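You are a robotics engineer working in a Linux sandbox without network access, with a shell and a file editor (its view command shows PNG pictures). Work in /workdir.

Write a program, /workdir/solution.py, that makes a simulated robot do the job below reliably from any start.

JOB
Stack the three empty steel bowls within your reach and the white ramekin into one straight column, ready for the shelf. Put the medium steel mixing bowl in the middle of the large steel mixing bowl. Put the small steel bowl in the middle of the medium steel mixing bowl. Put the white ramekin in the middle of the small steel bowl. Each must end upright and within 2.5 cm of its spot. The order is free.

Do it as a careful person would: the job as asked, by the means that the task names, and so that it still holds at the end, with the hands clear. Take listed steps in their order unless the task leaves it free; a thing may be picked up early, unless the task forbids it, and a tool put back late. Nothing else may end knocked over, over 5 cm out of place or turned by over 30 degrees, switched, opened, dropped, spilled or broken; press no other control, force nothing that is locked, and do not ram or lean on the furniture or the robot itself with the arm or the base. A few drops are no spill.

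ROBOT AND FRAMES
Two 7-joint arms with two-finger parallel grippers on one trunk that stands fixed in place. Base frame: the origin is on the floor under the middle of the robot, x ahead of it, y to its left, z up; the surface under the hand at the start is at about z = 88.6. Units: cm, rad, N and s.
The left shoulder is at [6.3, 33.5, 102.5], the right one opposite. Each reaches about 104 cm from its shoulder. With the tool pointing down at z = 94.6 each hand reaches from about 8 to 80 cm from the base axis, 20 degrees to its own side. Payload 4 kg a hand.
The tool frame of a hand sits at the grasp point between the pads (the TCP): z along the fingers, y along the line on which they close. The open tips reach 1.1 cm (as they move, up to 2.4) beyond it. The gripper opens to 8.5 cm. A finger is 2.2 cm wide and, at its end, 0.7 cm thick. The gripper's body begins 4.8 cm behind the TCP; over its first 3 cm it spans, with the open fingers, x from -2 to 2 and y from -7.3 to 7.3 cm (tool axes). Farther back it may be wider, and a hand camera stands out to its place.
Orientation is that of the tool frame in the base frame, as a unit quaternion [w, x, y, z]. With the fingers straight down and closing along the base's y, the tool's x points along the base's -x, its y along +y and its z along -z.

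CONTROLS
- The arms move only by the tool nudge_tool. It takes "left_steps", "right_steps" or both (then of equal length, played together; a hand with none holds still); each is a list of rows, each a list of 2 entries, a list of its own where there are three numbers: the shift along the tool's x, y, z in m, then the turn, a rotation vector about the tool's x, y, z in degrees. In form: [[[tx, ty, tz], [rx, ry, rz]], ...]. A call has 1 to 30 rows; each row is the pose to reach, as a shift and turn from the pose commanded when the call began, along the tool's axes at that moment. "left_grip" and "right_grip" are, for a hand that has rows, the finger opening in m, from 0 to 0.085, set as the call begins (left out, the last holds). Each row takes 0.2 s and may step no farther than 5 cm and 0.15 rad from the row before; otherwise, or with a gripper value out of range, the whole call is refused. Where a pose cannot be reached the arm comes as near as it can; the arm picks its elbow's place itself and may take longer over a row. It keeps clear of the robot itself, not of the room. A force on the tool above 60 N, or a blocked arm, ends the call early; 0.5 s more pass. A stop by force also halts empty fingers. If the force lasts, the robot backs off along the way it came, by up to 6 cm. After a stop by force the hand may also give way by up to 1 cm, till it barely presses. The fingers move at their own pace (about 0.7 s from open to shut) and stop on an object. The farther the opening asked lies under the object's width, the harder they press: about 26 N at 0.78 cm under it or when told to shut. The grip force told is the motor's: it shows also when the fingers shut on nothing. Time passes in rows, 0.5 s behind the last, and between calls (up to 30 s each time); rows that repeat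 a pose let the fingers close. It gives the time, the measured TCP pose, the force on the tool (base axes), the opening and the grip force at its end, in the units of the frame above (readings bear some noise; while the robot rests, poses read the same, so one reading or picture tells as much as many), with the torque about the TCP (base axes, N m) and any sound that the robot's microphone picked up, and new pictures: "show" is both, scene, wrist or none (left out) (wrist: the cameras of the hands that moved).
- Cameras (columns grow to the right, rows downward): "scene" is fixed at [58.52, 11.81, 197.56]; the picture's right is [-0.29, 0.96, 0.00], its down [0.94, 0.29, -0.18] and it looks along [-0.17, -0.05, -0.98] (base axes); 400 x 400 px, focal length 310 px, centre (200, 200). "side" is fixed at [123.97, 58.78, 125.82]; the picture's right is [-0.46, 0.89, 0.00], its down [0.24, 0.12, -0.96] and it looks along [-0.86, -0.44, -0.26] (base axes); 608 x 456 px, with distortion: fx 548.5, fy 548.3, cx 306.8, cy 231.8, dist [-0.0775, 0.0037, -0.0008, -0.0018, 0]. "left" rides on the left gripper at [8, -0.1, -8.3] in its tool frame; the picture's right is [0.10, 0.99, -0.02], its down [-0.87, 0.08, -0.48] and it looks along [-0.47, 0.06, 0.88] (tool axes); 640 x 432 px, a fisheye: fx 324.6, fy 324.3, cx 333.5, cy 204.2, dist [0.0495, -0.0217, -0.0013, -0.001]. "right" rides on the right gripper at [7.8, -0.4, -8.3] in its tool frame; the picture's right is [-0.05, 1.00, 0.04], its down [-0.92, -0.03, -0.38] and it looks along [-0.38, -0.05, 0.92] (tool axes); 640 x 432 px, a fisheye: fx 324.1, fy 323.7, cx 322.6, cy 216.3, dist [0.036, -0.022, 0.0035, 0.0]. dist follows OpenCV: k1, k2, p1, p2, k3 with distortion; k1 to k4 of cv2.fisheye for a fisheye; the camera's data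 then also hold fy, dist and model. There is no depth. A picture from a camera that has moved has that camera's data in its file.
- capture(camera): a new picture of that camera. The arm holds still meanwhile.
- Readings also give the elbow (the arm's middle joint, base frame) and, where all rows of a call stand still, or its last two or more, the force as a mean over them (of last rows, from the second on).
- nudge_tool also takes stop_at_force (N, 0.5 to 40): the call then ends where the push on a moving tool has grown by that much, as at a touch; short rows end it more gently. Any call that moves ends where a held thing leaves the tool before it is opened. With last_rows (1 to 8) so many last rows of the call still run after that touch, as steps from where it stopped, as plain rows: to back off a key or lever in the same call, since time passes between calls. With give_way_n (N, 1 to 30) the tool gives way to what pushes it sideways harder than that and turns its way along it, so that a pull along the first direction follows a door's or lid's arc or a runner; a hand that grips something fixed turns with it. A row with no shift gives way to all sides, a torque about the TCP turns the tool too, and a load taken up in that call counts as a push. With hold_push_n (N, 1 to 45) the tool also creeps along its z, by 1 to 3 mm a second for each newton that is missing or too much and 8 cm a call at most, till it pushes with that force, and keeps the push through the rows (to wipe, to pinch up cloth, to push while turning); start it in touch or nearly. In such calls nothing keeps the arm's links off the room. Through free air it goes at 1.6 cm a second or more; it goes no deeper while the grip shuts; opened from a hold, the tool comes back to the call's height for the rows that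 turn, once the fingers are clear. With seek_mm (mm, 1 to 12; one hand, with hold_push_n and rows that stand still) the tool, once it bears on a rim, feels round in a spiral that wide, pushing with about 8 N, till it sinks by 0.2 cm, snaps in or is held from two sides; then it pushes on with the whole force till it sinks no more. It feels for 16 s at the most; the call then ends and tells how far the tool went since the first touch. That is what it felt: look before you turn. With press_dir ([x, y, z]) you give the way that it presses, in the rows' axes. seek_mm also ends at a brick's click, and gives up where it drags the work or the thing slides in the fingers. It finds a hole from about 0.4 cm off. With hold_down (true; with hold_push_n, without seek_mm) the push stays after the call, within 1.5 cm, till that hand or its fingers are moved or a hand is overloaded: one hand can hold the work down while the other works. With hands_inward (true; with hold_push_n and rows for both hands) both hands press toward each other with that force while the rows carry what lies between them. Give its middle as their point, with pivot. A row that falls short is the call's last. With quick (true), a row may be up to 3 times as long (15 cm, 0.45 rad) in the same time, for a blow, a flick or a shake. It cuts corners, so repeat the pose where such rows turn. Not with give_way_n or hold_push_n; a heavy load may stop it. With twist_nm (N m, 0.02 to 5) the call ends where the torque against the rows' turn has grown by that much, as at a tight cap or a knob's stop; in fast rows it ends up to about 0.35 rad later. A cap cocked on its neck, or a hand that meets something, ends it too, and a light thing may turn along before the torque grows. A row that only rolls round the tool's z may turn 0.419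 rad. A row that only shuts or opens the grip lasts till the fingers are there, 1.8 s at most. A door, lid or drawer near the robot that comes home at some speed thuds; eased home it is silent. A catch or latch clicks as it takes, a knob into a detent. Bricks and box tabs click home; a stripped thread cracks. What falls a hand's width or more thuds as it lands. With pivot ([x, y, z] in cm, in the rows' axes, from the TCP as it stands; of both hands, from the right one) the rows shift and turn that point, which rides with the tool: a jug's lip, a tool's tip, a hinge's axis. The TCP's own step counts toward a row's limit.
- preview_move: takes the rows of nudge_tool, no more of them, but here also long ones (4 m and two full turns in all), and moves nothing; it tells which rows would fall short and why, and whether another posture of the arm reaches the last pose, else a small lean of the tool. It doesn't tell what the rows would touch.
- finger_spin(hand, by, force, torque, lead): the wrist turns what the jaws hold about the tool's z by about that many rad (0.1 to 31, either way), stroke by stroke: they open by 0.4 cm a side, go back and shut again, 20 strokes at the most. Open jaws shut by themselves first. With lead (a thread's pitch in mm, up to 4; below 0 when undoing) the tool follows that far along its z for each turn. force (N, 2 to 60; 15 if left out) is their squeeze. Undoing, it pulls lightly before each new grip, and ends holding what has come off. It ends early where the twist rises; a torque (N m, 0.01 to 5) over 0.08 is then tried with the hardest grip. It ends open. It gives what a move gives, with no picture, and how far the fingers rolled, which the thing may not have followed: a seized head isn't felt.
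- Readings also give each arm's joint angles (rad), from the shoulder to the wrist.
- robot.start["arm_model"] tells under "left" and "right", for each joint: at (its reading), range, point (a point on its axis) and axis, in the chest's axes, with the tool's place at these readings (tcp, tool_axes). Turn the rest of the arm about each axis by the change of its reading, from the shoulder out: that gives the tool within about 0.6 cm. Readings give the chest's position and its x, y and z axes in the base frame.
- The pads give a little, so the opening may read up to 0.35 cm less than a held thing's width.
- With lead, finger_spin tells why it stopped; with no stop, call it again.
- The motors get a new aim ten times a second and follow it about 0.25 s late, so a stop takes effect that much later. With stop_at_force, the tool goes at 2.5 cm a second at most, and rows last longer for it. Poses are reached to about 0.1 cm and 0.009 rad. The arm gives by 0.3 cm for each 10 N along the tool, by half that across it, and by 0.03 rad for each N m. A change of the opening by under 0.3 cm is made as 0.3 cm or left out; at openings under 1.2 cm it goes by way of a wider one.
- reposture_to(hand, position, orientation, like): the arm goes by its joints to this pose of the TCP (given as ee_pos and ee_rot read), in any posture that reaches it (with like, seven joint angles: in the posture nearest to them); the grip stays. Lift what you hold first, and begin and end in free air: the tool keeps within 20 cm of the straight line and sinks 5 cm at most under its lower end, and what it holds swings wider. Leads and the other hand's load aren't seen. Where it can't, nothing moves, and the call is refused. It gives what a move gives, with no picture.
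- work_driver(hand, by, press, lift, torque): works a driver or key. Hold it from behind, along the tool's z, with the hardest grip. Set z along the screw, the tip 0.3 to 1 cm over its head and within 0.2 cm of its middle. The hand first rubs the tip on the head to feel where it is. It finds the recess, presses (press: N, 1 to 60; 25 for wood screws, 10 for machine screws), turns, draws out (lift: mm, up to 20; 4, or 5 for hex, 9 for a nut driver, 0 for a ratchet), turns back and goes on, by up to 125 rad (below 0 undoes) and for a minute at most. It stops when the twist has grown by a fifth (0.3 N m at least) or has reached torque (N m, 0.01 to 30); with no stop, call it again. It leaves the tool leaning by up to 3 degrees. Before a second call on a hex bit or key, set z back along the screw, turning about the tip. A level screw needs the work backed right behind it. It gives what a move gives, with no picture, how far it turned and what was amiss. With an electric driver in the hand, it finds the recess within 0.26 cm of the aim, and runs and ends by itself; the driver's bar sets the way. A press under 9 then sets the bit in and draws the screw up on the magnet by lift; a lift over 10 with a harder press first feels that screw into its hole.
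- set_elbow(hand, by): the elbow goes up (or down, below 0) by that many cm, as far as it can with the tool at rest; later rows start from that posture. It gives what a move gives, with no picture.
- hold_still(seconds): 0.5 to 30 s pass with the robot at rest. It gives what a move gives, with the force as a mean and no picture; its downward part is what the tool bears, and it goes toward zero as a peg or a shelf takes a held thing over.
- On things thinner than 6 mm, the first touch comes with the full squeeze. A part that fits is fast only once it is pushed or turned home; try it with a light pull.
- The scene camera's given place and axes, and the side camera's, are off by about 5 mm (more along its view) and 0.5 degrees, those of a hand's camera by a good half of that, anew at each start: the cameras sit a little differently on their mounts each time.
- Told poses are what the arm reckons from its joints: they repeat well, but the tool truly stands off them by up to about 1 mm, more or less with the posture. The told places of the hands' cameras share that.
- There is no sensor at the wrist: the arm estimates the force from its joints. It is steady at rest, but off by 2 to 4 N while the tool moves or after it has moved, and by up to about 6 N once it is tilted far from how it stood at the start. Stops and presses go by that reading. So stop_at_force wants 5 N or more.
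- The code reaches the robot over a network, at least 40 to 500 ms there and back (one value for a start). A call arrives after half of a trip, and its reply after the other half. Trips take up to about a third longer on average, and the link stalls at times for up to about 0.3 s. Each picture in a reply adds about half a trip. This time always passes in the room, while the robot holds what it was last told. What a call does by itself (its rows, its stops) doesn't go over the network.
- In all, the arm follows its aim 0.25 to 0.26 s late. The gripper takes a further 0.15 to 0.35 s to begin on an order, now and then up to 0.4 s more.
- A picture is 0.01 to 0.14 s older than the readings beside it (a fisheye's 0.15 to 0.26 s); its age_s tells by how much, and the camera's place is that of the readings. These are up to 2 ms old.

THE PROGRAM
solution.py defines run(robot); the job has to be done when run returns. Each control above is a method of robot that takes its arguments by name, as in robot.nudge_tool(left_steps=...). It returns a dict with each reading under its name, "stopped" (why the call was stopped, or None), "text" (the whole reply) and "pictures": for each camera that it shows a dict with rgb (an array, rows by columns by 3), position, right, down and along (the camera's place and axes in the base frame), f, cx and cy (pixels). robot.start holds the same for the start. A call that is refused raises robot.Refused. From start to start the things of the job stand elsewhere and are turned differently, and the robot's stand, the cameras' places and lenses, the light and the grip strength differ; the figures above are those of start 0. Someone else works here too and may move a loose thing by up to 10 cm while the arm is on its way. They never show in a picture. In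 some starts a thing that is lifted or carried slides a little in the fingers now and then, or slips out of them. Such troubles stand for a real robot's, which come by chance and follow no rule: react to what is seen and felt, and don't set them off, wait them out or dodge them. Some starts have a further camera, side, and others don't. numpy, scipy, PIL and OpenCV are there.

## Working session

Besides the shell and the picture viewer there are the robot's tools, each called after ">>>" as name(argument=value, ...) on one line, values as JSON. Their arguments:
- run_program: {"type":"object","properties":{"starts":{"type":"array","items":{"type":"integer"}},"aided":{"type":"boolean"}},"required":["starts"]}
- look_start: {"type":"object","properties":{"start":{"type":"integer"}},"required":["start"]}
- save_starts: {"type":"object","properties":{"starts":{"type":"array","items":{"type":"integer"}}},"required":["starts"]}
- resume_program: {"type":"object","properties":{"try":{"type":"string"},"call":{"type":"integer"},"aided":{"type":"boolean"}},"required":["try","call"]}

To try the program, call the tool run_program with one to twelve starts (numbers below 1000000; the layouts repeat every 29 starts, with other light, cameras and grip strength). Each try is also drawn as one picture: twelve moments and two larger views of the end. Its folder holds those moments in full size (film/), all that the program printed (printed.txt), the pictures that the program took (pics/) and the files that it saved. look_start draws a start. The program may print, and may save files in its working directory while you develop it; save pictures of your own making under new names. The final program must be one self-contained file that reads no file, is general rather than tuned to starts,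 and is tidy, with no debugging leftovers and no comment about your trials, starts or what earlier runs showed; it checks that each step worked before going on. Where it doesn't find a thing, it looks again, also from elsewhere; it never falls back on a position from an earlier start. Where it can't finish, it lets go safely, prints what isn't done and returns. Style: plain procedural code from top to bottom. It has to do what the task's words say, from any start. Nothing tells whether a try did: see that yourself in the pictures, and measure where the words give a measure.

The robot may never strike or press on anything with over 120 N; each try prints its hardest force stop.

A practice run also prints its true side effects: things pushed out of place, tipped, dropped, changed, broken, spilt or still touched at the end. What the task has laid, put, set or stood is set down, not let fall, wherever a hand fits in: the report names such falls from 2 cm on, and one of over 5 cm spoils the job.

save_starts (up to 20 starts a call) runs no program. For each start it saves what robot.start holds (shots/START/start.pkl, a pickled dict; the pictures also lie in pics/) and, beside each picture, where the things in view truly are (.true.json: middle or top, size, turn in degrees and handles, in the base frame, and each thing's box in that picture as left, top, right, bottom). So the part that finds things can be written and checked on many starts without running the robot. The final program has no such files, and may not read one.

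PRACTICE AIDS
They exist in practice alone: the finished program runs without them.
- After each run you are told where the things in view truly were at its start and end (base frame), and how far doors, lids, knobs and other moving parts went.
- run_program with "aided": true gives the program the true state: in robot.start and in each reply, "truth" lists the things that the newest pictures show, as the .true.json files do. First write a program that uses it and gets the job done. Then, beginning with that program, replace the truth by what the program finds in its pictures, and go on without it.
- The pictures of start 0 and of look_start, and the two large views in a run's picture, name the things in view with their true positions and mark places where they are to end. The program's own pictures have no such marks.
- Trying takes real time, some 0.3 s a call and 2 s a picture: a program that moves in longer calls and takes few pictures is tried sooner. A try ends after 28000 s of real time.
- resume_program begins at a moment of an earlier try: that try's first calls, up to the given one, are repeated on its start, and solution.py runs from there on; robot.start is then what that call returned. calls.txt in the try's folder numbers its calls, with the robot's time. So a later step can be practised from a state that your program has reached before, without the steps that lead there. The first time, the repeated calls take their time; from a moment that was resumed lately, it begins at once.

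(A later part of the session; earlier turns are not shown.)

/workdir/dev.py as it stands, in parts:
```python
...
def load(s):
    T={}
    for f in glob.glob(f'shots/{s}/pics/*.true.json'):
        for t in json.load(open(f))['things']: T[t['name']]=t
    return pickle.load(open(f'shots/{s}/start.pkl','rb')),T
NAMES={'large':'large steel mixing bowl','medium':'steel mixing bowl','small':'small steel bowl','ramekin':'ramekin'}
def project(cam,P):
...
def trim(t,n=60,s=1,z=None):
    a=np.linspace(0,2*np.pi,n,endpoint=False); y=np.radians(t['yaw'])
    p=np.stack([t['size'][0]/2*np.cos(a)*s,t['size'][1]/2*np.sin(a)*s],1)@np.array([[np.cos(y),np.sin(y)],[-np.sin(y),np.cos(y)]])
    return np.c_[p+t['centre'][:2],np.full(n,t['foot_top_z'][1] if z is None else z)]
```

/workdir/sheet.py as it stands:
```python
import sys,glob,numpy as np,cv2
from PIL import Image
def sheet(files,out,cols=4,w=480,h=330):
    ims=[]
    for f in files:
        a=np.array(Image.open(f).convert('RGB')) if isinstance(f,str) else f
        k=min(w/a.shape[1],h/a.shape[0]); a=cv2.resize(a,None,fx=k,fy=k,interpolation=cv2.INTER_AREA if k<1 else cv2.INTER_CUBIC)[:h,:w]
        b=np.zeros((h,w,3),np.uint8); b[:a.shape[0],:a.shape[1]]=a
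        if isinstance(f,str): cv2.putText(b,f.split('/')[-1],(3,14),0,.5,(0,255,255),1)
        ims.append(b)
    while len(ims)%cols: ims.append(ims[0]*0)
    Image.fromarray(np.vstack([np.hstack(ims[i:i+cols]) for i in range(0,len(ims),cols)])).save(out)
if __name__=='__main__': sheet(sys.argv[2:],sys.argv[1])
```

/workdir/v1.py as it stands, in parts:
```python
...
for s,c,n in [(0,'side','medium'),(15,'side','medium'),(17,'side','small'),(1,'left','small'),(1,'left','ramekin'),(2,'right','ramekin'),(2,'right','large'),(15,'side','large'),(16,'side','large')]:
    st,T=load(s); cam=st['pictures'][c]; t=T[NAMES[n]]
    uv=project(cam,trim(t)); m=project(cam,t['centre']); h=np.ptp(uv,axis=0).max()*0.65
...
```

View /workdir/pics/a.png

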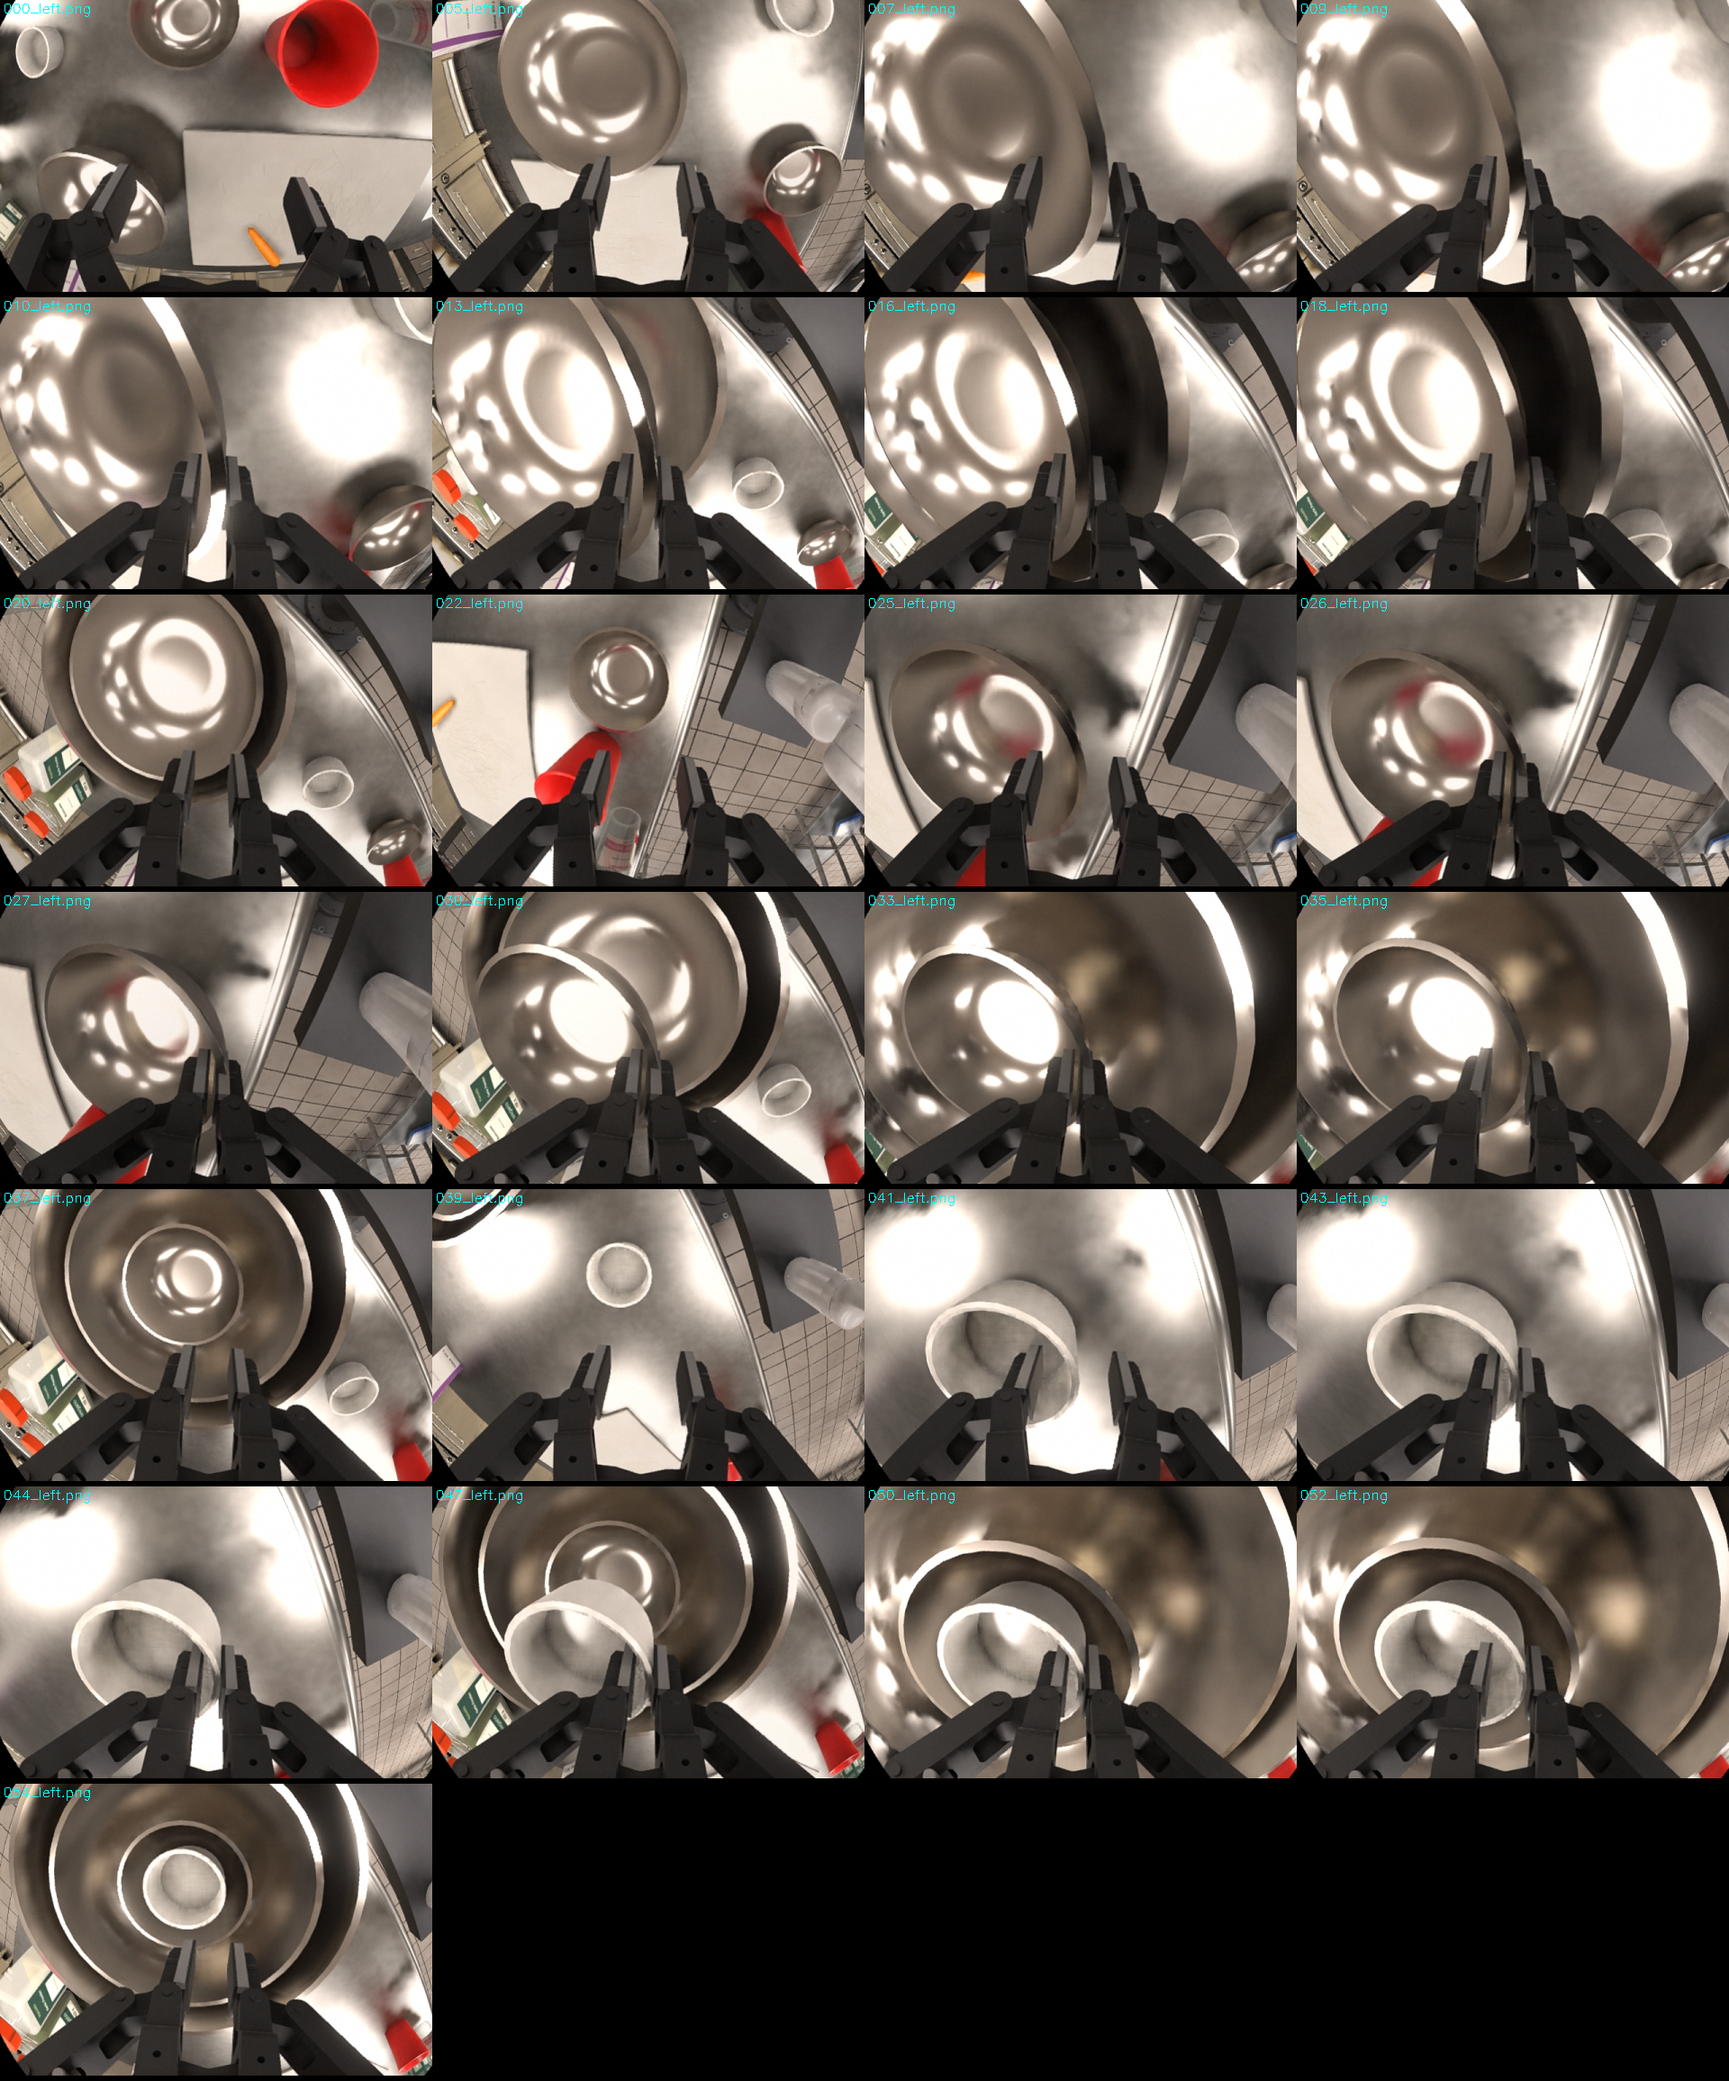

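View /workdir/pics/b.png

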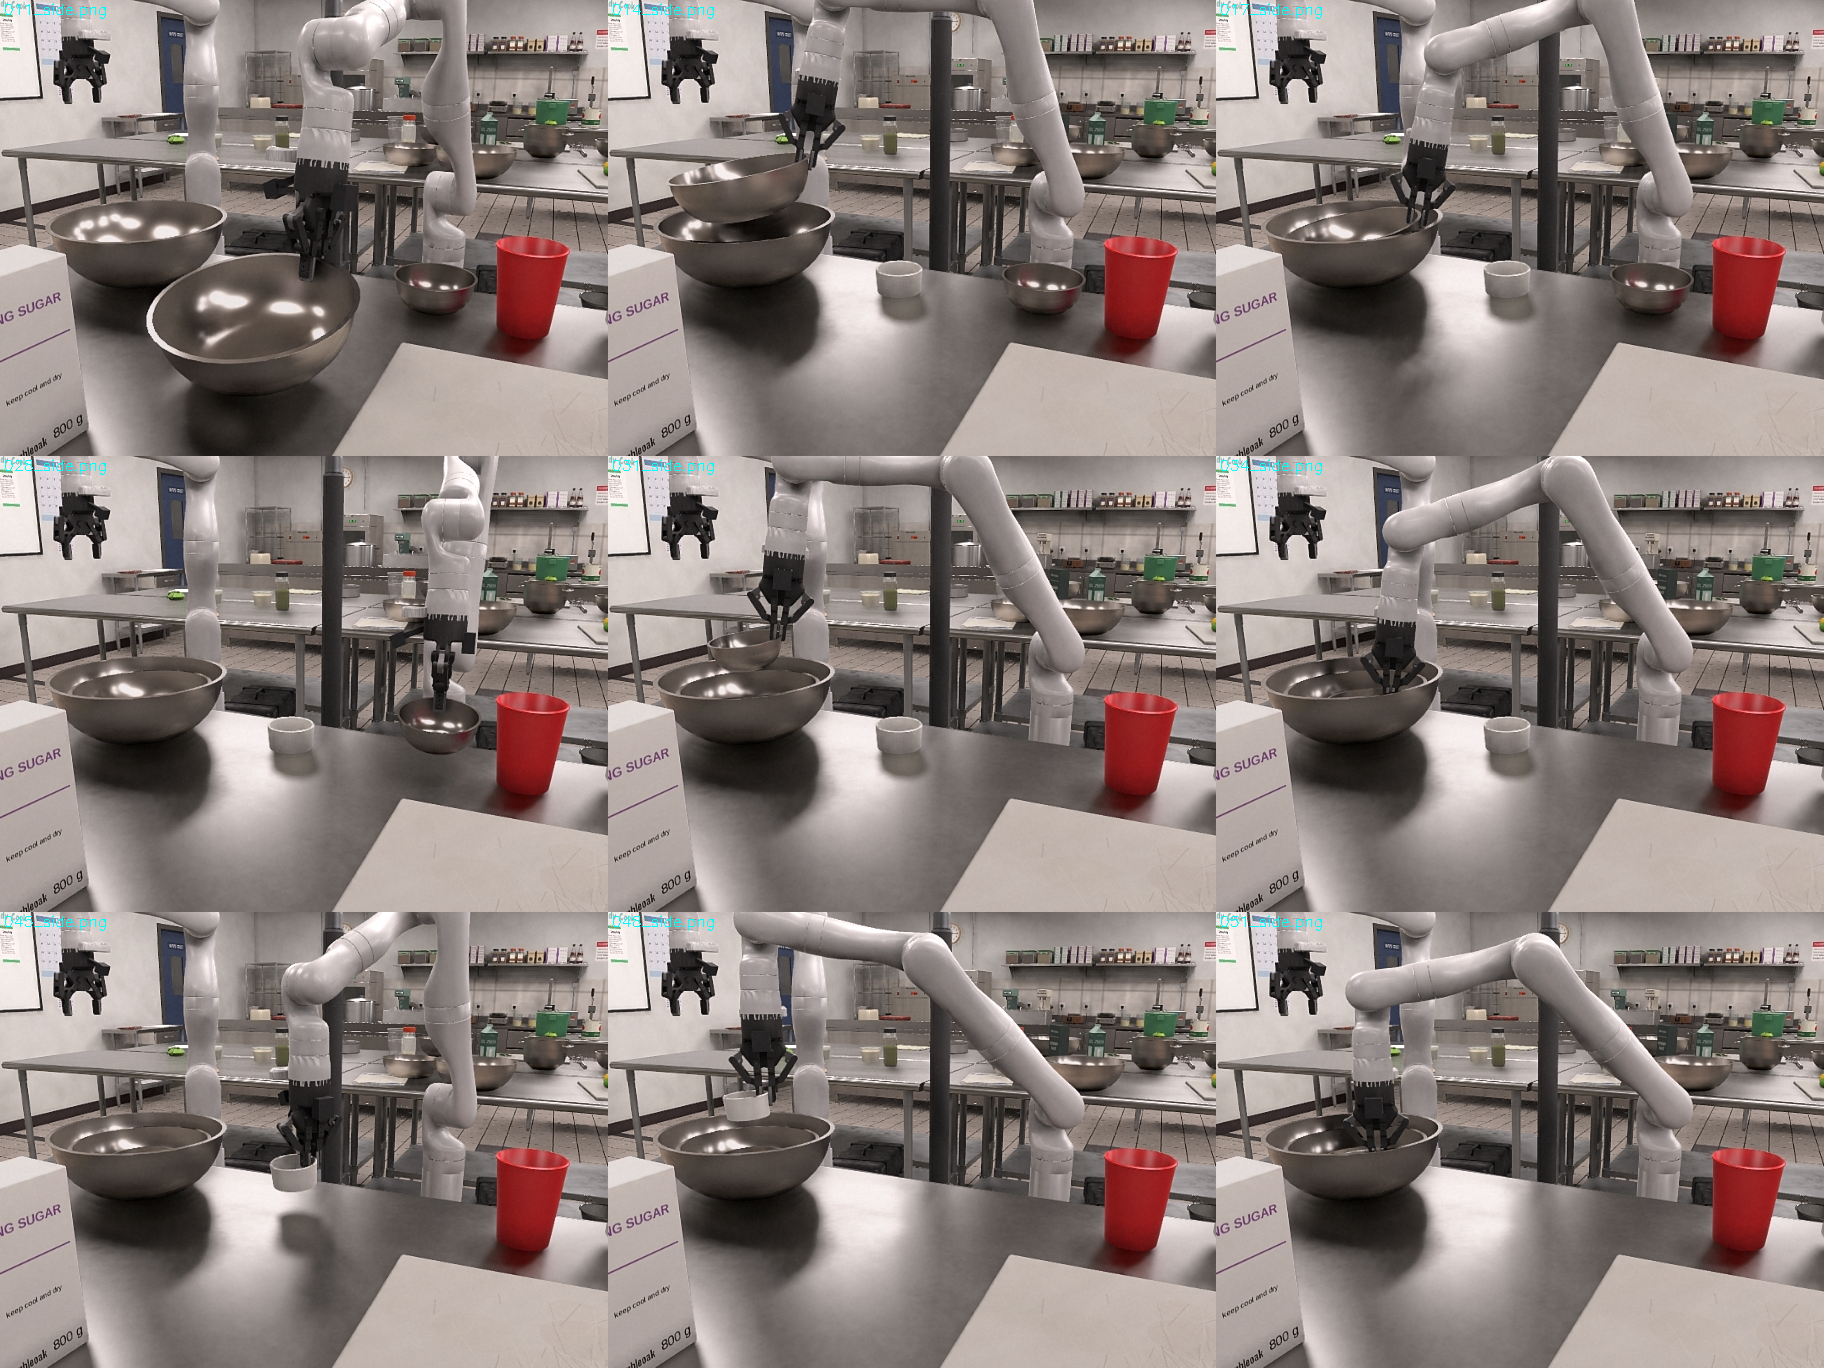

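```bash
cd /workdir; cat >> dev.py <<'E'
def loadpic(f):
    c=json.load(open(f[:-4]+'.json')); c={k:(np.array(v) if isinstance(v,list) else v) for k,v in c.items()}
    c['rgb']=np.array(Image.open(f).convert('RGB')); return c
E
cat > v2.py <<'E'
from dev import *
from sheet import sheet
def edges(rgb):
    im=cv2.GaussianBlur(np.log(rgb.astype(np.float32)+40),(0,0),1.0)
    im=im@np.array([[1/3,.7,.35],[1/3,-.7,.35],[1/3,0,-.7]],np.float32)
    gx,gy=cv2.Scharr(im,-1,1,0)/32,cv2.Scharr(im,-1,0,1)/32
    a,b,c=(gx*gx).sum(2),(gx*gy).sum(2),(gy*gy).sum(2)
    ang=.5*np.arctan2(2*b,a-c); mag=np.sqrt(np.hypot(a-c,2*b))
    noise=np.percentile(mag[(rgb.max(2)>25)&(rgb.min(2)<235)],30)
    m=np.minimum(mag/noise*100,30000)
    e=cv2.Canny((m*np.cos(ang)).astype(np.int16),(m*np.sin(ang)).astype(np.int16),220,450,L2gradient=True)
    print(noise)
    return e
T=[]
for s,c in [(1,'right'),(2,'left'),(10,'left'),(4,'scene'),(16,'scene'),(13,'scene')]:
    rgb=load(s)[0]['pictures'][c]['rgb']; o=rgb.copy(); o[edges(rgb)>0]=(0,255,0); T.append(o)
for f in ('013','030','047'):
    rgb=loadpic(f'runs/004_start0/pics/{f}_left.png')['rgb']; o=rgb.copy(); o[edges(rgb)>0]=(0,255,0); T.append(o)
sheet(T,'pics/a.png',3,560,400)
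E
python3 v2.py
cat > v3.py <<'E'
from dev import *
from scipy.optimize import minimize
from scipy.ndimage import map_coordinates,gaussian_filter
from scipy.signal import find_peaks
a=np.linspace(0,2*np.pi,120,endpoint=False)
for n in NAMES:
    P=[]
    for s in range(20):
        st,T=load(s); t=T[NAMES[n]]; R=t['size'][0]/2
        for c in ('left','right'):
            cam=st['pictures'][c]; c0=np.array(t['centre'][:2]+[t['foot_top_z'][1]])
            uv=project(cam,trim(t))
            if uv.min()<0 or uv[:,0].max()>640 or uv[:,1].max()>400 or np.linalg.norm((c0-cam['position'])[:2])>(22 if n!='medium' else 36): continue
            g=gaussian_filter(np.log(cam['rgb'].mean(2)+40),.7)
            rs=R+np.arange(-1.3,1.3,.03)
            def prof(p):
                X=c0+[p[0],p[1],0]+rs[None,:,None]*np.stack([np.cos(a),np.sin(a),0*a],1)[:,None]
                uv=project(cam,X); I=map_coordinates(g,[uv[...,1],uv[...,0]],order=1)
                return np.sqrt(np.abs(np.gradient(I,axis=1))).mean(0)
            best=min((minimize(lambda p:-(prof(p)**4).sum()*1e4,p0,method='Powell') for p0 in ([0,0],[.3,0],[-.3,0],[0,.3],[0,-.3])),key=lambda r:r.fun)
            pr=prof(best.x); pk=find_peaks(pr)[0]; pk=np.sort(pk[np.argsort(-pr[pk])[:2]])
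            P.append([*rs[pk],*best.x])
    P=np.array(P); print(n,len(P),np.median(P,0).round(2),P.std(0).round(2))
E
python3 v3.py
```

```text
0.005927921
0.0088845845
0.0071475348
0.00473158
0.0062064365
0.006836299
0.0057413443
0.0061608516
0.0059617828
large 5 [16.27 17.14  0.05 -0.17] [0.49 0.31 0.29 0.16]
medium 3 [12.8  13.64 -0.26 -0.2 ] [0.16 0.22 0.32 0.27]
small 19 [ 6.6   7.05 -0.18 -0.15] [0.27 0.17 0.35 0.38]
ramekin 23 [ 3.87  4.38 -0.19 -0.1 ] [0.3  0.34 2.47 0.28]
```

View /workdir/pics/a.png

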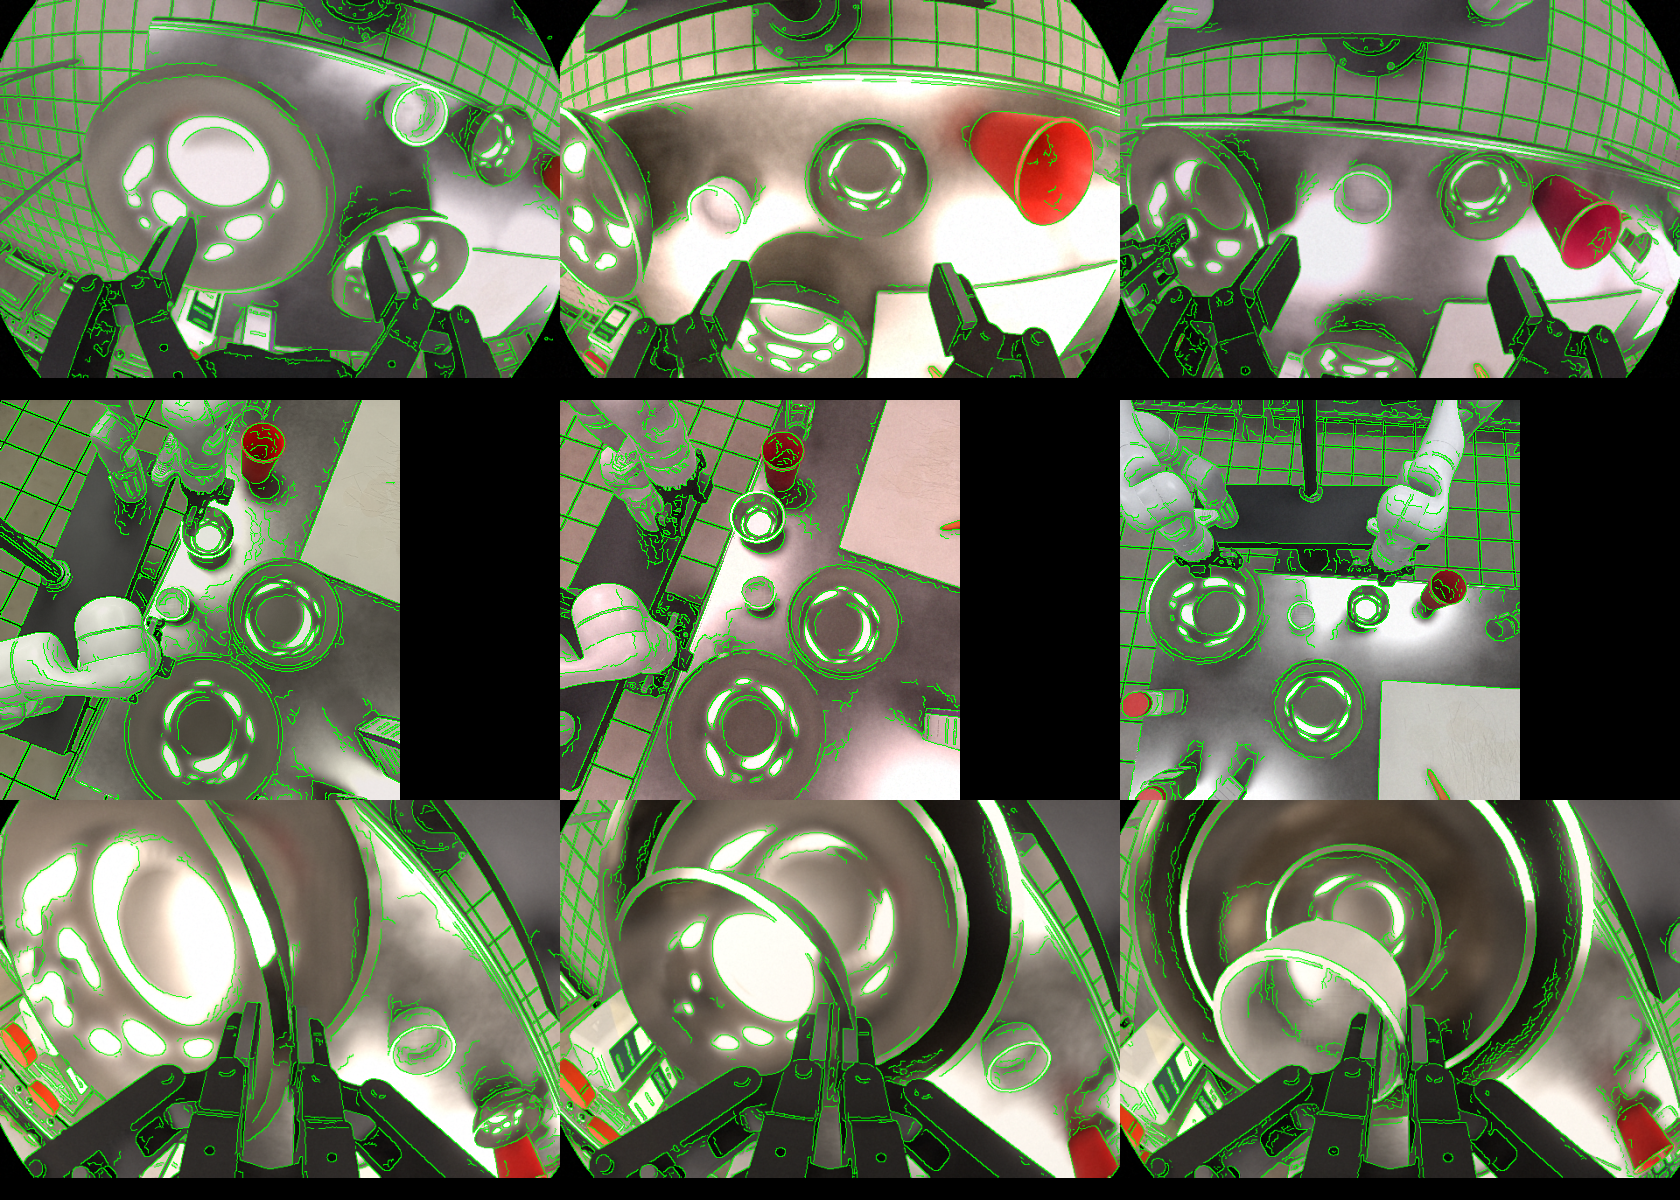

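```bash
cd /workdir; mkdir -p src; cat > src/a_head.py <<'E'
"""Nest the medium bowl, the small bowl and the ramekin in the large bowl.

Each thing is found by fitting the circular band of its rim to the edges in all cameras. It is
pinched by its wall, measured again in the hand, levelled, centred and set down by touch.
Lengths are in cm and angles in rad, in the base frame.
"""
from collections import namedtuple

import cv2
import numpy as np
from scipy.spatial import cKDTree
from scipy.spatial.transform import Rotation

# Nominal radii of the rim band and of the foot, and the height; the true scale is measured.
Shape = namedtuple("Shape", "outer inner foot height")
SHAPES = {
    "large bowl": Shape(17.15, 16.3, 6.5, 11.6),
    "medium bowl": Shape(13.6, 12.9, 5.2, 8.9),
    "small bowl": Shape(7.06, 6.66, 2.7, 5.5),
    "ramekin": Shape(4.35, 3.92, 4.2, 4.2),
}
Rim = namedtuple("Rim", "centre axis scale")

UP = np.array([0.0, 0.0, 1.0])
COUNTER_Z = 89.0                       # rough height; it only seeds the search
WORK_AREA = np.array([[20.0, -55.0], [100.0, 58.0]])
EDGE_BINS = 12
MIN_SUPPORT = 0.45                     # share of a rim's outline that two cameras must confirm
E
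cat > src/b_see.py <<'E'


# ---------------------------------------------------------------- geometry

def unit(bearing):
    return np.array([np.cos(bearing), np.sin(bearing), 0.0])


def bearing_of(vector):
    return np.arctan2(vector[1], vector[0])


def wrap(angle):
    return (angle + np.pi) % (2 * np.pi) - np.pi


def gap(a, b):
    """Horizontal distance between two points."""
    return np.hypot(a[0] - b[0], a[1] - b[1])


def tilt_of(axis):
    return np.arccos(np.clip(axis[2], -1, 1))


def turn(rotvec):
    return Rotation.from_rotvec(rotvec).as_matrix()


def swing(axis):
    """Rotation vector of the shortest turn from straight up to the axis."""
    return tilt_of(axis) * unit(bearing_of(axis) + np.pi / 2)


def circle(centre, axis, radius, count):
    """Points round one circle, or round many if centre and axis are arrays of rows."""
    first = np.cross(axis, np.where(np.abs(axis[..., :1]) < 0.8, [1.0, 0, 0], [0, 1.0, 0]))
    first /= np.linalg.norm(first, axis=-1, keepdims=True)
    second = np.cross(axis, first)
    angles = np.linspace(0, 2 * np.pi, count, endpoint=False)[:, None]
    return centre[..., None, :] + radius * (np.cos(angles) * first[..., None, :]
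                                            + np.sin(angles) * second[..., None, :])


def band(name, rim):
    """Points on the outer and on the inner edge of a rim."""
    shape = SHAPES[name]
    return np.array([circle(rim.centre, rim.axis, radius * rim.scale, 60)
                     for radius in (shape.outer, shape.inner)])


def shell(name, rim):
    """Points all over a thing's wall, from the rim down to the foot."""
    shape = SHAPES[name]
    return np.vstack([circle(rim.centre - rim.axis * rim.scale * shape.height * np.sin(t), rim.axis,
                             rim.scale * (shape.foot + (shape.outer - shape.foot) * np.cos(t)), 72)
                      for t in np.linspace(0, np.pi / 2, 10)])


def foot_of(name, rim):
    return rim.centre - rim.axis * rim.scale * SHAPES[name].height


# ---------------------------------------------------------------- finding rims in pictures

def project(view, points):
    """Pixel places of points, for pinhole, distorted and fisheye cameras."""
    rays = points - view["position"]
    x, y, z = rays @ view["right"], rays @ view["down"], rays @ view["along"]
    z = np.maximum(z, 0.5 * np.hypot(x, y) + 1e-6)
    k = view.get("dist")
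    if view.get("model") == "fisheye":
        r = np.hypot(x, y) + 1e-9
        t = np.arctan2(r, z)
        stretch = t * np.polyval([k[3], k[2], k[1], k[0], 1], t * t) / r
        u, v = x * stretch, y * stretch
    else:
        u, v = x / z, y / z
        if k is not None:
            r2 = np.minimum(u * u + v * v, 1.5)
            stretch = np.polyval([k[4], k[1], k[0], 1], r2)
            u, v = (u * stretch + 2 * k[2] * u * v + k[3] * (r2 + 2 * u * u),
                    v * stretch + 2 * k[3] * u * v + k[2] * (r2 + 2 * v * v))
    return np.stack([view["cx"] + view["f"] * u, view["cy"] + view.get("fy", view["f"]) * v], -1)


def pixel_index(view, pixels):
    """Rows and columns of pixel places, and whether they lie in the picture."""
    last = np.array(view["rgb"].shape[1::-1]) - 1
    whole = np.rint(pixels).astype(int)
    kept = np.clip(whole, 0, last)
    return kept[..., 1], kept[..., 0], (whole == kept).all(-1)


def make_view(picture):
    """Add to a picture, for each edge direction, the distance to the nearest such edge."""
    rgb = picture["rgb"]
    image = cv2.GaussianBlur(np.sqrt(rgb.astype(np.float32) + 30), (0, 0), 1.0)
    image = image @ np.float32([[1 / 3, 0.5, 0.25], [1 / 3, -0.5, 0.25], [1 / 3, 0, -0.5]])
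    gx, gy = cv2.Scharr(image, -1, 1, 0), cv2.Scharr(image, -1, 0, 1)
    straight, slanted = (gx * gx - gy * gy).sum(2), 2 * (gx * gy).sum(2)
    direction = 0.5 * np.arctan2(slanted, straight)
    strength = np.sqrt(np.hypot(straight, slanted))
    grain = np.percentile(strength[(rgb.max(2) > 25) & (rgb.min(2) < 235)], 30)
    strength = np.minimum(100 * strength / max(grain, 1e-3), 20000)
    edges = cv2.Canny((strength * np.cos(direction)).astype(np.int16),
                      (strength * np.sin(direction)).astype(np.int16), 180, 380, L2gradient=True) > 0
    step = np.pi / EDGE_BINS
    distances = [cv2.distanceTransform(
        np.uint8(~(edges & (np.cos(2 * (direction - i * step)) > np.cos(2 * step)))), cv2.DIST_L2, 3)
        for i in range(EDGE_BINS)]
    return dict(picture, distances=np.array(distances))


def zoom(view, points):
    """Pixels per cm at the points."""
    return view["f"] / np.linalg.norm(points - view["position"], axis=-1)


def slop(view, point):
    """How far a camera's mounting error may displace what it shows at the point."""
    share = 0.55 if view.get("model") == "fisheye" else 1.0
    return share * np.hypot(0.5, 0.009 * np.linalg.norm(point - view["position"]))


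def outline(view, rings):
    """Pixel places of rings of points, with the outline's normals and their direction bins."""
    pixels = project(view, rings)
    tangent = np.roll(pixels, -1, -2) - np.roll(pixels, 1, -2)
    angle = np.arctan2(tangent[..., 0], -tangent[..., 1])
    bins = np.rint(angle * EDGE_BINS / np.pi).astype(int) % EDGE_BINS
    return pixels, angle, bins


def edge_distance(view, pixels, bins):
    rows, columns, inside = pixel_index(view, pixels)
    return np.where(inside, view["distances"][bins, rows, columns], 1e3)


def rough_scores(views, radius, centres, axes, tolerance):
    """Score many circles at once: edges along a circle count for it, edges across it against."""
    total = np.zeros(len(centres))
    for part in np.array_split(np.arange(len(centres)), len(centres) // 2000 + 1):
        rings = circle(centres[part], axes[part], radius, 32)
        for view in views:
            pixels, _, bins = outline(view, rings)
            reach = (tolerance + slop(view, centres[0])) * zoom(view, rings)
            along, across = (np.maximum(1 - edge_distance(view, pixels, b) / reach, 0).mean(-1)
                             for b in (bins, (bins + EDGE_BINS // 2) % EDGE_BINS))
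            total[part] += np.maximum(along - 0.6 * across, 0) ** 2
    return total


def best_shift(view, rings, centre):
    """The shift across the line of sight that lays the rings best on one picture's edges."""
    ray = (centre - view["position"]) / np.linalg.norm(centre - view["position"])
    across = circle(np.zeros(3), ray, 0.6 + 1.6 * slop(view, centre), 4)[:2]
    grid = np.mgrid[-1:1:15j, -1:1:15j].reshape(2, -1).T
    pixels, _, bins = outline(view, rings + (grid @ across)[:, None, None])
    near = np.maximum(1 - edge_distance(view, pixels, bins) / (1.5 + 0.2 * zoom(view, rings)), 0)
    return grid[np.argmax(near.mean((1, 2)) - 0.04 * (grid ** 2).sum(1))] @ across


def match_edges(view, rings, reach):
    """Match ring points to edges within reach (cm) along the outline's normals.

    Gives each point's miss (px), its gradient by the point's place, and whether it has an edge.
    """
    pixels, angle, bins = outline(view, rings)
    normal = np.stack([np.cos(angle), np.sin(angle)], -1)
    steps = np.arange(-12, 12.1, 0.5)
    probes = np.rint(pixels[..., None, :] + steps[:, None] * normal[..., None, :])
    distance = edge_distance(view, probes, bins[..., None])
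    choice = np.argmin(distance + 0.2 * np.abs(steps), -1)[..., None]
    misses = ((probes - pixels[..., None, :]) * normal[..., None, :]).sum(-1)
    miss = np.take_along_axis(misses, choice, -1)[..., 0]
    found = ((np.take_along_axis(distance, choice, -1)[..., 0] < 1)
             & (np.abs(miss) < 1.1 + reach * zoom(view, rings)))
    gradient = np.stack([((project(view, rings + 0.01 * e) - pixels) * normal).sum(-1) / 0.01
                         for e in np.eye(3)], -1)
    return miss, gradient, found


def fit_rim(views, name, guess):
    """Fit a rim's place, tilt and scale, letting each camera be off by its mounting error.

    Gives the support, which is the confirmed share of the outline in the two best views, and the rim.
    """
    spread = np.array([2, 2, 1.5, 0.08, 0.08, 0.08, 0.025]
                      + [slop(view, guess.centre) for view in views for _ in range(3)])
    state = np.concatenate([np.zeros(6), [guess.scale - 1]]
                           + [best_shift(view, band(name, guess), guess.centre) for view in views])
    rim = guess
    for reach in (0.5, 0.4, 0.3, 0.2, 0.2, 0.12, 0.12, 0.08):
        rings = band(name, rim)
        spokes = rings - rim.centre
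        normal_matrix, pull, shares = np.diag(spread ** -2.0), -state / spread ** 2, []
        for i, view in enumerate(views):
            own = slice(7 + 3 * i, 10 + 3 * i)
            miss, gradient, found = match_edges(view, rings + state[own], reach)
            shares.append(found.mean())
            jacobian = np.zeros(miss.shape + state.shape)
            jacobian[..., :3] = jacobian[..., own] = gradient
            jacobian[..., 3:6] = np.cross(spokes, gradient)
            jacobian[..., 6] = (spokes * gradient).sum(-1)
            noise = 1.2 + 0.1 * zoom(view, rings)
            weight = found * np.clip(shares[-1] / 0.2 - 0.75, 0, 1) / (noise ** 2 + miss ** 2)
            normal_matrix += np.einsum("rpi,rp,rpj->ij", jacobian, weight, jacobian)
            pull += np.einsum("rpi,rp->i", jacobian, weight * miss)
        state = state + np.linalg.solve(normal_matrix, pull)
        rim = Rim(guess.centre + state[:3], turn(state[3:6]) @ guess.axis, 1 + state[6])
    oddness = max(abs(rim.scale - 1) - 0.05, 0) + 0.01 * max(np.abs(state / spread)[7:].max() - 3, 0)
    return np.mean(sorted(shares)[-2:]) - 4 * oddness, rim


def search_rim(views, name, centres, axes, tries):
    """Fit from the most promising of many candidate circles; gives the best support and rim."""
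    radius = (SHAPES[name].outer + SHAPES[name].inner) / 2
    scores = rough_scores(views, radius, centres, axes, 1.0)
    fits = []
    for _ in range(tries):
        best = np.argmax(scores)
        fits.append(fit_rim(views, name, Rim(centres[best], axes[best], 1.0)))
        apart = (np.linalg.norm(centres - centres[best], axis=1)
                 + radius * np.linalg.norm(axes - axes[best], axis=1))
        scores[apart < 2] = -1
    return max(fits, key=lambda fit: fit[0])


def search_level(views, name, heights):
    """Search the whole work area for an upright rim at one of the heights."""
    (x0, y0), (x1, y1) = WORK_AREA
    centres = np.stack(np.meshgrid(np.arange(x0, x1), np.arange(y0, y1), heights), -1).reshape(-1, 3)
    return search_rim(views, name, centres, np.tile(UP, (len(centres), 1)), 6)
E
cat src/a_head.py src/b_see.py > see.py
cat > t1.py <<'E'
import os; os.environ['OMP_NUM_THREADS']='1'; os.environ['OPENBLAS_NUM_THREADS']='1'
import dev,see,time,sys,numpy as np
N={'large bowl':'large steel mixing bowl','medium bowl':'steel mixing bowl','small bowl':'small steel bowl','ramekin':'ramekin'}
log=[]; f0=see.fit_rim
def f(*a):
    r=f0(*a); log.append(r); return r
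see.fit_rim=f
for s in map(int,sys.argv[1:]):
    st,T=dev.load(s); t0=time.time()
    views=[see.make_view(p) for c,p in st['pictures'].items() if c!='side']
    o=f'{s:2d}'
    for n in N:
        t=T[N[n]]; c=np.array(t['centre'][:2]+[t['foot_top_z'][1]]); log.clear()
        sup,r=see.search_level(views,n,[89+see.SHAPES[n].height])
        fal=max([a for a,b in log if see.gap(b.centre,c)>3],default=0)
        e=r.centre-c
        o+=f' | {sup:.2f}/{fal:.2f} {e[0]:+.1f} {e[1]:+.1f} {e[2]:+.1f} t{np.degrees(see.tilt_of(r.axis)):.0f} {r.scale:.3f}'
    print(o,round(time.time()-t0,1))
E
python3 t1.py $(seq 0 9) > o1 & python3 t1.py $(seq 10 19) > o2; wait; cat o1 o2
```

```text
 0 | 0.56/0.00 -0.5 +0.3 -0.4 t2 0.990 | 0.60/0.30 -0.4 -0.2 +0.0 t1 0.992 | 0.63/0.50 -0.2 -0.1 -0.4 t3 0.986 | 0.88/0.62 -0.1 -0.1 +0.0 t1 0.979 1.3
 1 | 0.57/0.00 -0.1 -0.1 +0.1 t0 0.985 | 0.63/0.00 +0.1 -0.2 -0.1 t0 0.990 | 0.78/0.56 -0.1 -0.2 +0.2 t1 0.981 | 0.87/0.56 +0.1 -0.1 -0.1 t1 0.985 1.4
 2 | 0.53/0.00 -0.4 -0.3 +0.0 t1 0.998 | 0.53/0.23 -0.1 -0.1 +0.2 t1 0.997 | 0.78/0.42 -0.4 -0.3 +0.6 t1 0.969 | 0.77/0.57 -0.4 -0.4 -0.1 t2 0.972 1.3
 3 | 0.70/0.00 -0.2 +0.2 -0.1 t0 0.980 | 0.61/0.32 -0.8 +0.3 -0.2 t1 0.982 | 0.80/0.54 -0.3 -0.1 -0.1 t4 0.975 | 0.82/0.60 -0.3 -0.2 -0.6 t2 0.991 1.4
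 4 | 0.56/0.00 -0.7 +0.7 +0.8 t1 0.971 | 0.63/0.00 -0.2 -0.6 +0.3 t1 0.989 | 0.72/0.55 -0.4 -0.6 +0.8 t2 0.964 | 0.76/0.60 -0.2 -0.3 +0.7 t3 0.984 1.3
 5 | 0.67/0.00 +0.0 +0.2 +0.2 t1 0.980 | 0.65/0.30 -0.0 +0.1 +0.3 t0 0.978 | 0.76/0.60 -0.0 +0.1 -0.0 t3 0.979 | 0.90/0.54 -0.2 -0.0 +0.2 t1 0.989 1.3
 6 | 0.68/0.00 +0.2 -0.6 -0.3 t0 0.998 | 0.65/0.00 +0.1 -0.2 -0.3 t1 0.996 | 0.84/0.54 -0.1 -0.2 -0.1 t1 0.990 | 0.90/0.57 -0.0 -0.2 -0.3 t1 0.987 1.3
 7 | 0.60/0.00 +0.2 +0.3 +0.0 t1 0.990 | 0.69/0.23 -0.3 -0.4 +0.2 t0 0.995 | 0.88/0.49 -0.5 -0.4 +0.2 t1 0.983 | 0.84/0.59 -0.3 -0.3 +0.0 t2 0.972 1.3
 8 | 0.79/0.00 +0.1 -0.0 +0.3 t0 0.986 | 0.56/0.28 +0.4 +0.3 -0.1 t1 0.999 | 0.75/0.49 +0.7 -0.6 +1.0 t1 0.950 | 0.85/0.58 +0.1 +0.0 +0.5 t2 0.977 1.3
 9 | 0.73/0.45 +0.0 +0.2 -0.1 t0 0.984 | 0.69/0.26 -0.1 -0.2 -0.5 t0 0.989 | 0.78/0.70 -0.9 +1.5 -1.3 t3 0.993 | 0.85/0.60 -0.0 +0.0 +0.1 t2 0.979 1.3
10 | 0.61/0.00 +0.6 +0.1 +0.1 t2 0.989 | 0.53/0.28 -0.5 +0.4 +0.2 t1 0.990 | 0.73/0.50 -0.5 +0.1 +0.3 t1 0.979 | 0.87/0.60 -0.3 +0.2 -0.2 t2 0.990 1.4
11 | 0.60/0.00 -0.0 -0.1 -0.1 t0 0.986 | 0.58/0.20 +0.5 +0.4 -0.7 t1 0.999 | 0.85/0.51 -0.0 +0.0 -0.3 t1 0.969 | 0.91/0.52 -0.1 -0.2 -0.1 t1 0.982 1.3
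12 | 0.60/0.00 +0.3 -0.5 -0.0 t1 0.997 | 0.62/0.00 +0.3 -0.6 +0.0 t1 1.003 | 0.74/0.66 +0.1 -0.3 -0.3 t2 1.006 | 0.88/0.62 +0.3 -0.3 -0.3 t2 0.993 1.3
13 | 0.66/0.00 +0.6 -0.2 -0.5 t0 0.996 | 0.47/0.28 +0.8 -0.3 -0.1 t1 0.987 | 0.79/0.48 -0.0 -0.1 -0.2 t1 0.969 | 0.84/0.57 +0.2 -0.2 -0.6 t1 0.986 1.3
14 | 0.61/0.00 -0.1 +0.2 +0.0 t1 0.981 | 0.76/0.33 -0.7 -0.1 +0.4 t1 0.983 | 0.76/0.47 +0.2 +0.1 -0.0 t0 0.979 | 0.85/0.57 -0.3 -0.0 +0.2 t0 0.984 1.2
15 | 0.64/0.00 -0.2 -0.5 -0.3 t2 0.993 | 0.64/0.28 -0.2 -0.1 +0.4 t0 0.990 | 0.78/0.55 -0.2 -0.2 +0.5 t2 0.965 | 0.86/0.53 -0.2 -0.1 +0.1 t1 0.992 1.3
16 | 0.52/0.35 -0.7 -0.1 +0.4 t1 0.998 | 0.69/0.26 -0.3 +0.2 -0.3 t0 0.986 | 0.72/0.45 -0.2 +0.1 +0.1 t1 0.970 | 0.81/0.60 -0.3 +0.2 -0.0 t1 0.973 1.2
17 | 0.52/0.00 -0.6 -0.2 +0.0 t1 0.994 | 0.66/0.34 -0.3 -0.2 -0.2 t1 0.998 | 0.82/0.62 -0.6 -0.2 +0.3 t1 0.974 | 0.66/0.63 -0.8 -0.0 +0.5 t1 0.997 1.2
18 | 0.55/0.00 +0.2 -0.1 -0.2 t0 0.995 | 0.53/0.37 -0.1 -0.3 -0.0 t0 0.990 | 0.75/0.52 +0.1 +0.3 -0.4 t3 0.980 | 0.86/0.57 +0.1 -0.0 -0.2 t0 0.981 1.2
19 | 0.69/0.00 -0.2 +0.1 +0.5 t0 0.987 | 0.65/0.33 -0.7 +0.0 +0.7 t0 0.987 | 0.73/0.60 -0.3 +0.1 +0.4 t1 0.987 | 0.88/0.52 -0.3 -0.0 +0.3 t0 0.982 1.3
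```

```bash
cd /workdir; sed -i 's/Shape(17.15, 16.3,/Shape(16.97, 16.13,/; s/Shape(13.6, 12.9,/Shape(13.47, 12.78,/; s/Shape(7.06, 6.66,/Shape(6.92, 6.52,/; s/Shape(4.35, 3.92,/Shape(4.28, 3.86,/' src/a_head.py; cat src/a_head.py src/b_see.py > see.py
cat >> dev.py <<'E'
N={'large bowl':'large steel mixing bowl','medium bowl':'steel mixing bowl','small bowl':'small steel bowl','ramekin':'ramekin'}
def crop(cam,pts,S=170):
    uv=project(cam,pts.reshape(-1,3)); m=(uv.min(0)+uv.max(0))/2; h=np.ptp(uv,axis=0).max()*0.7
    k=S/(2*h); M=np.array([[k,0,S/2-k*m[0]],[0,k,S/2-k*m[1]]])
    im=cv2.warpAffine(cam['rgb'],M,(S,S),flags=cv2.INTER_CUBIC)
    for p in uv*k+M[:,2]: cv2.circle(im,tuple(int(round(x)) for x in p),0,(0,255,0),-1)
    return im
E
cat > t2.py <<'E'
exec(open('t1.py').read().split('for s in')[0])
from sheet import sheet
tiles=[]
for s in (0,9,12,17,19,5):
    st,T=dev.load(s)
    views=[see.make_view(p) for c,p in st['pictures'].items() if c!='side']
    for n in ('small bowl','ramekin'):
        t=T[N[n]]; c=np.array(t['centre'][:2]+[t['foot_top_z'][1]]); log.clear()
        sup,r=see.search_level(views,n,[89+see.SHAPES[n].height])
        fal=max([(a,b) for a,b in log if see.gap(b.centre,c)>3],key=lambda x:x[0])
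        for q in (r,fal[1]): tiles+=[dev.crop(v,see.band(n,q),150) for v in views]
sheet(tiles,'pics/a.png',12,150,150)
E
python3 t2.py
```

```text
(no output)
```

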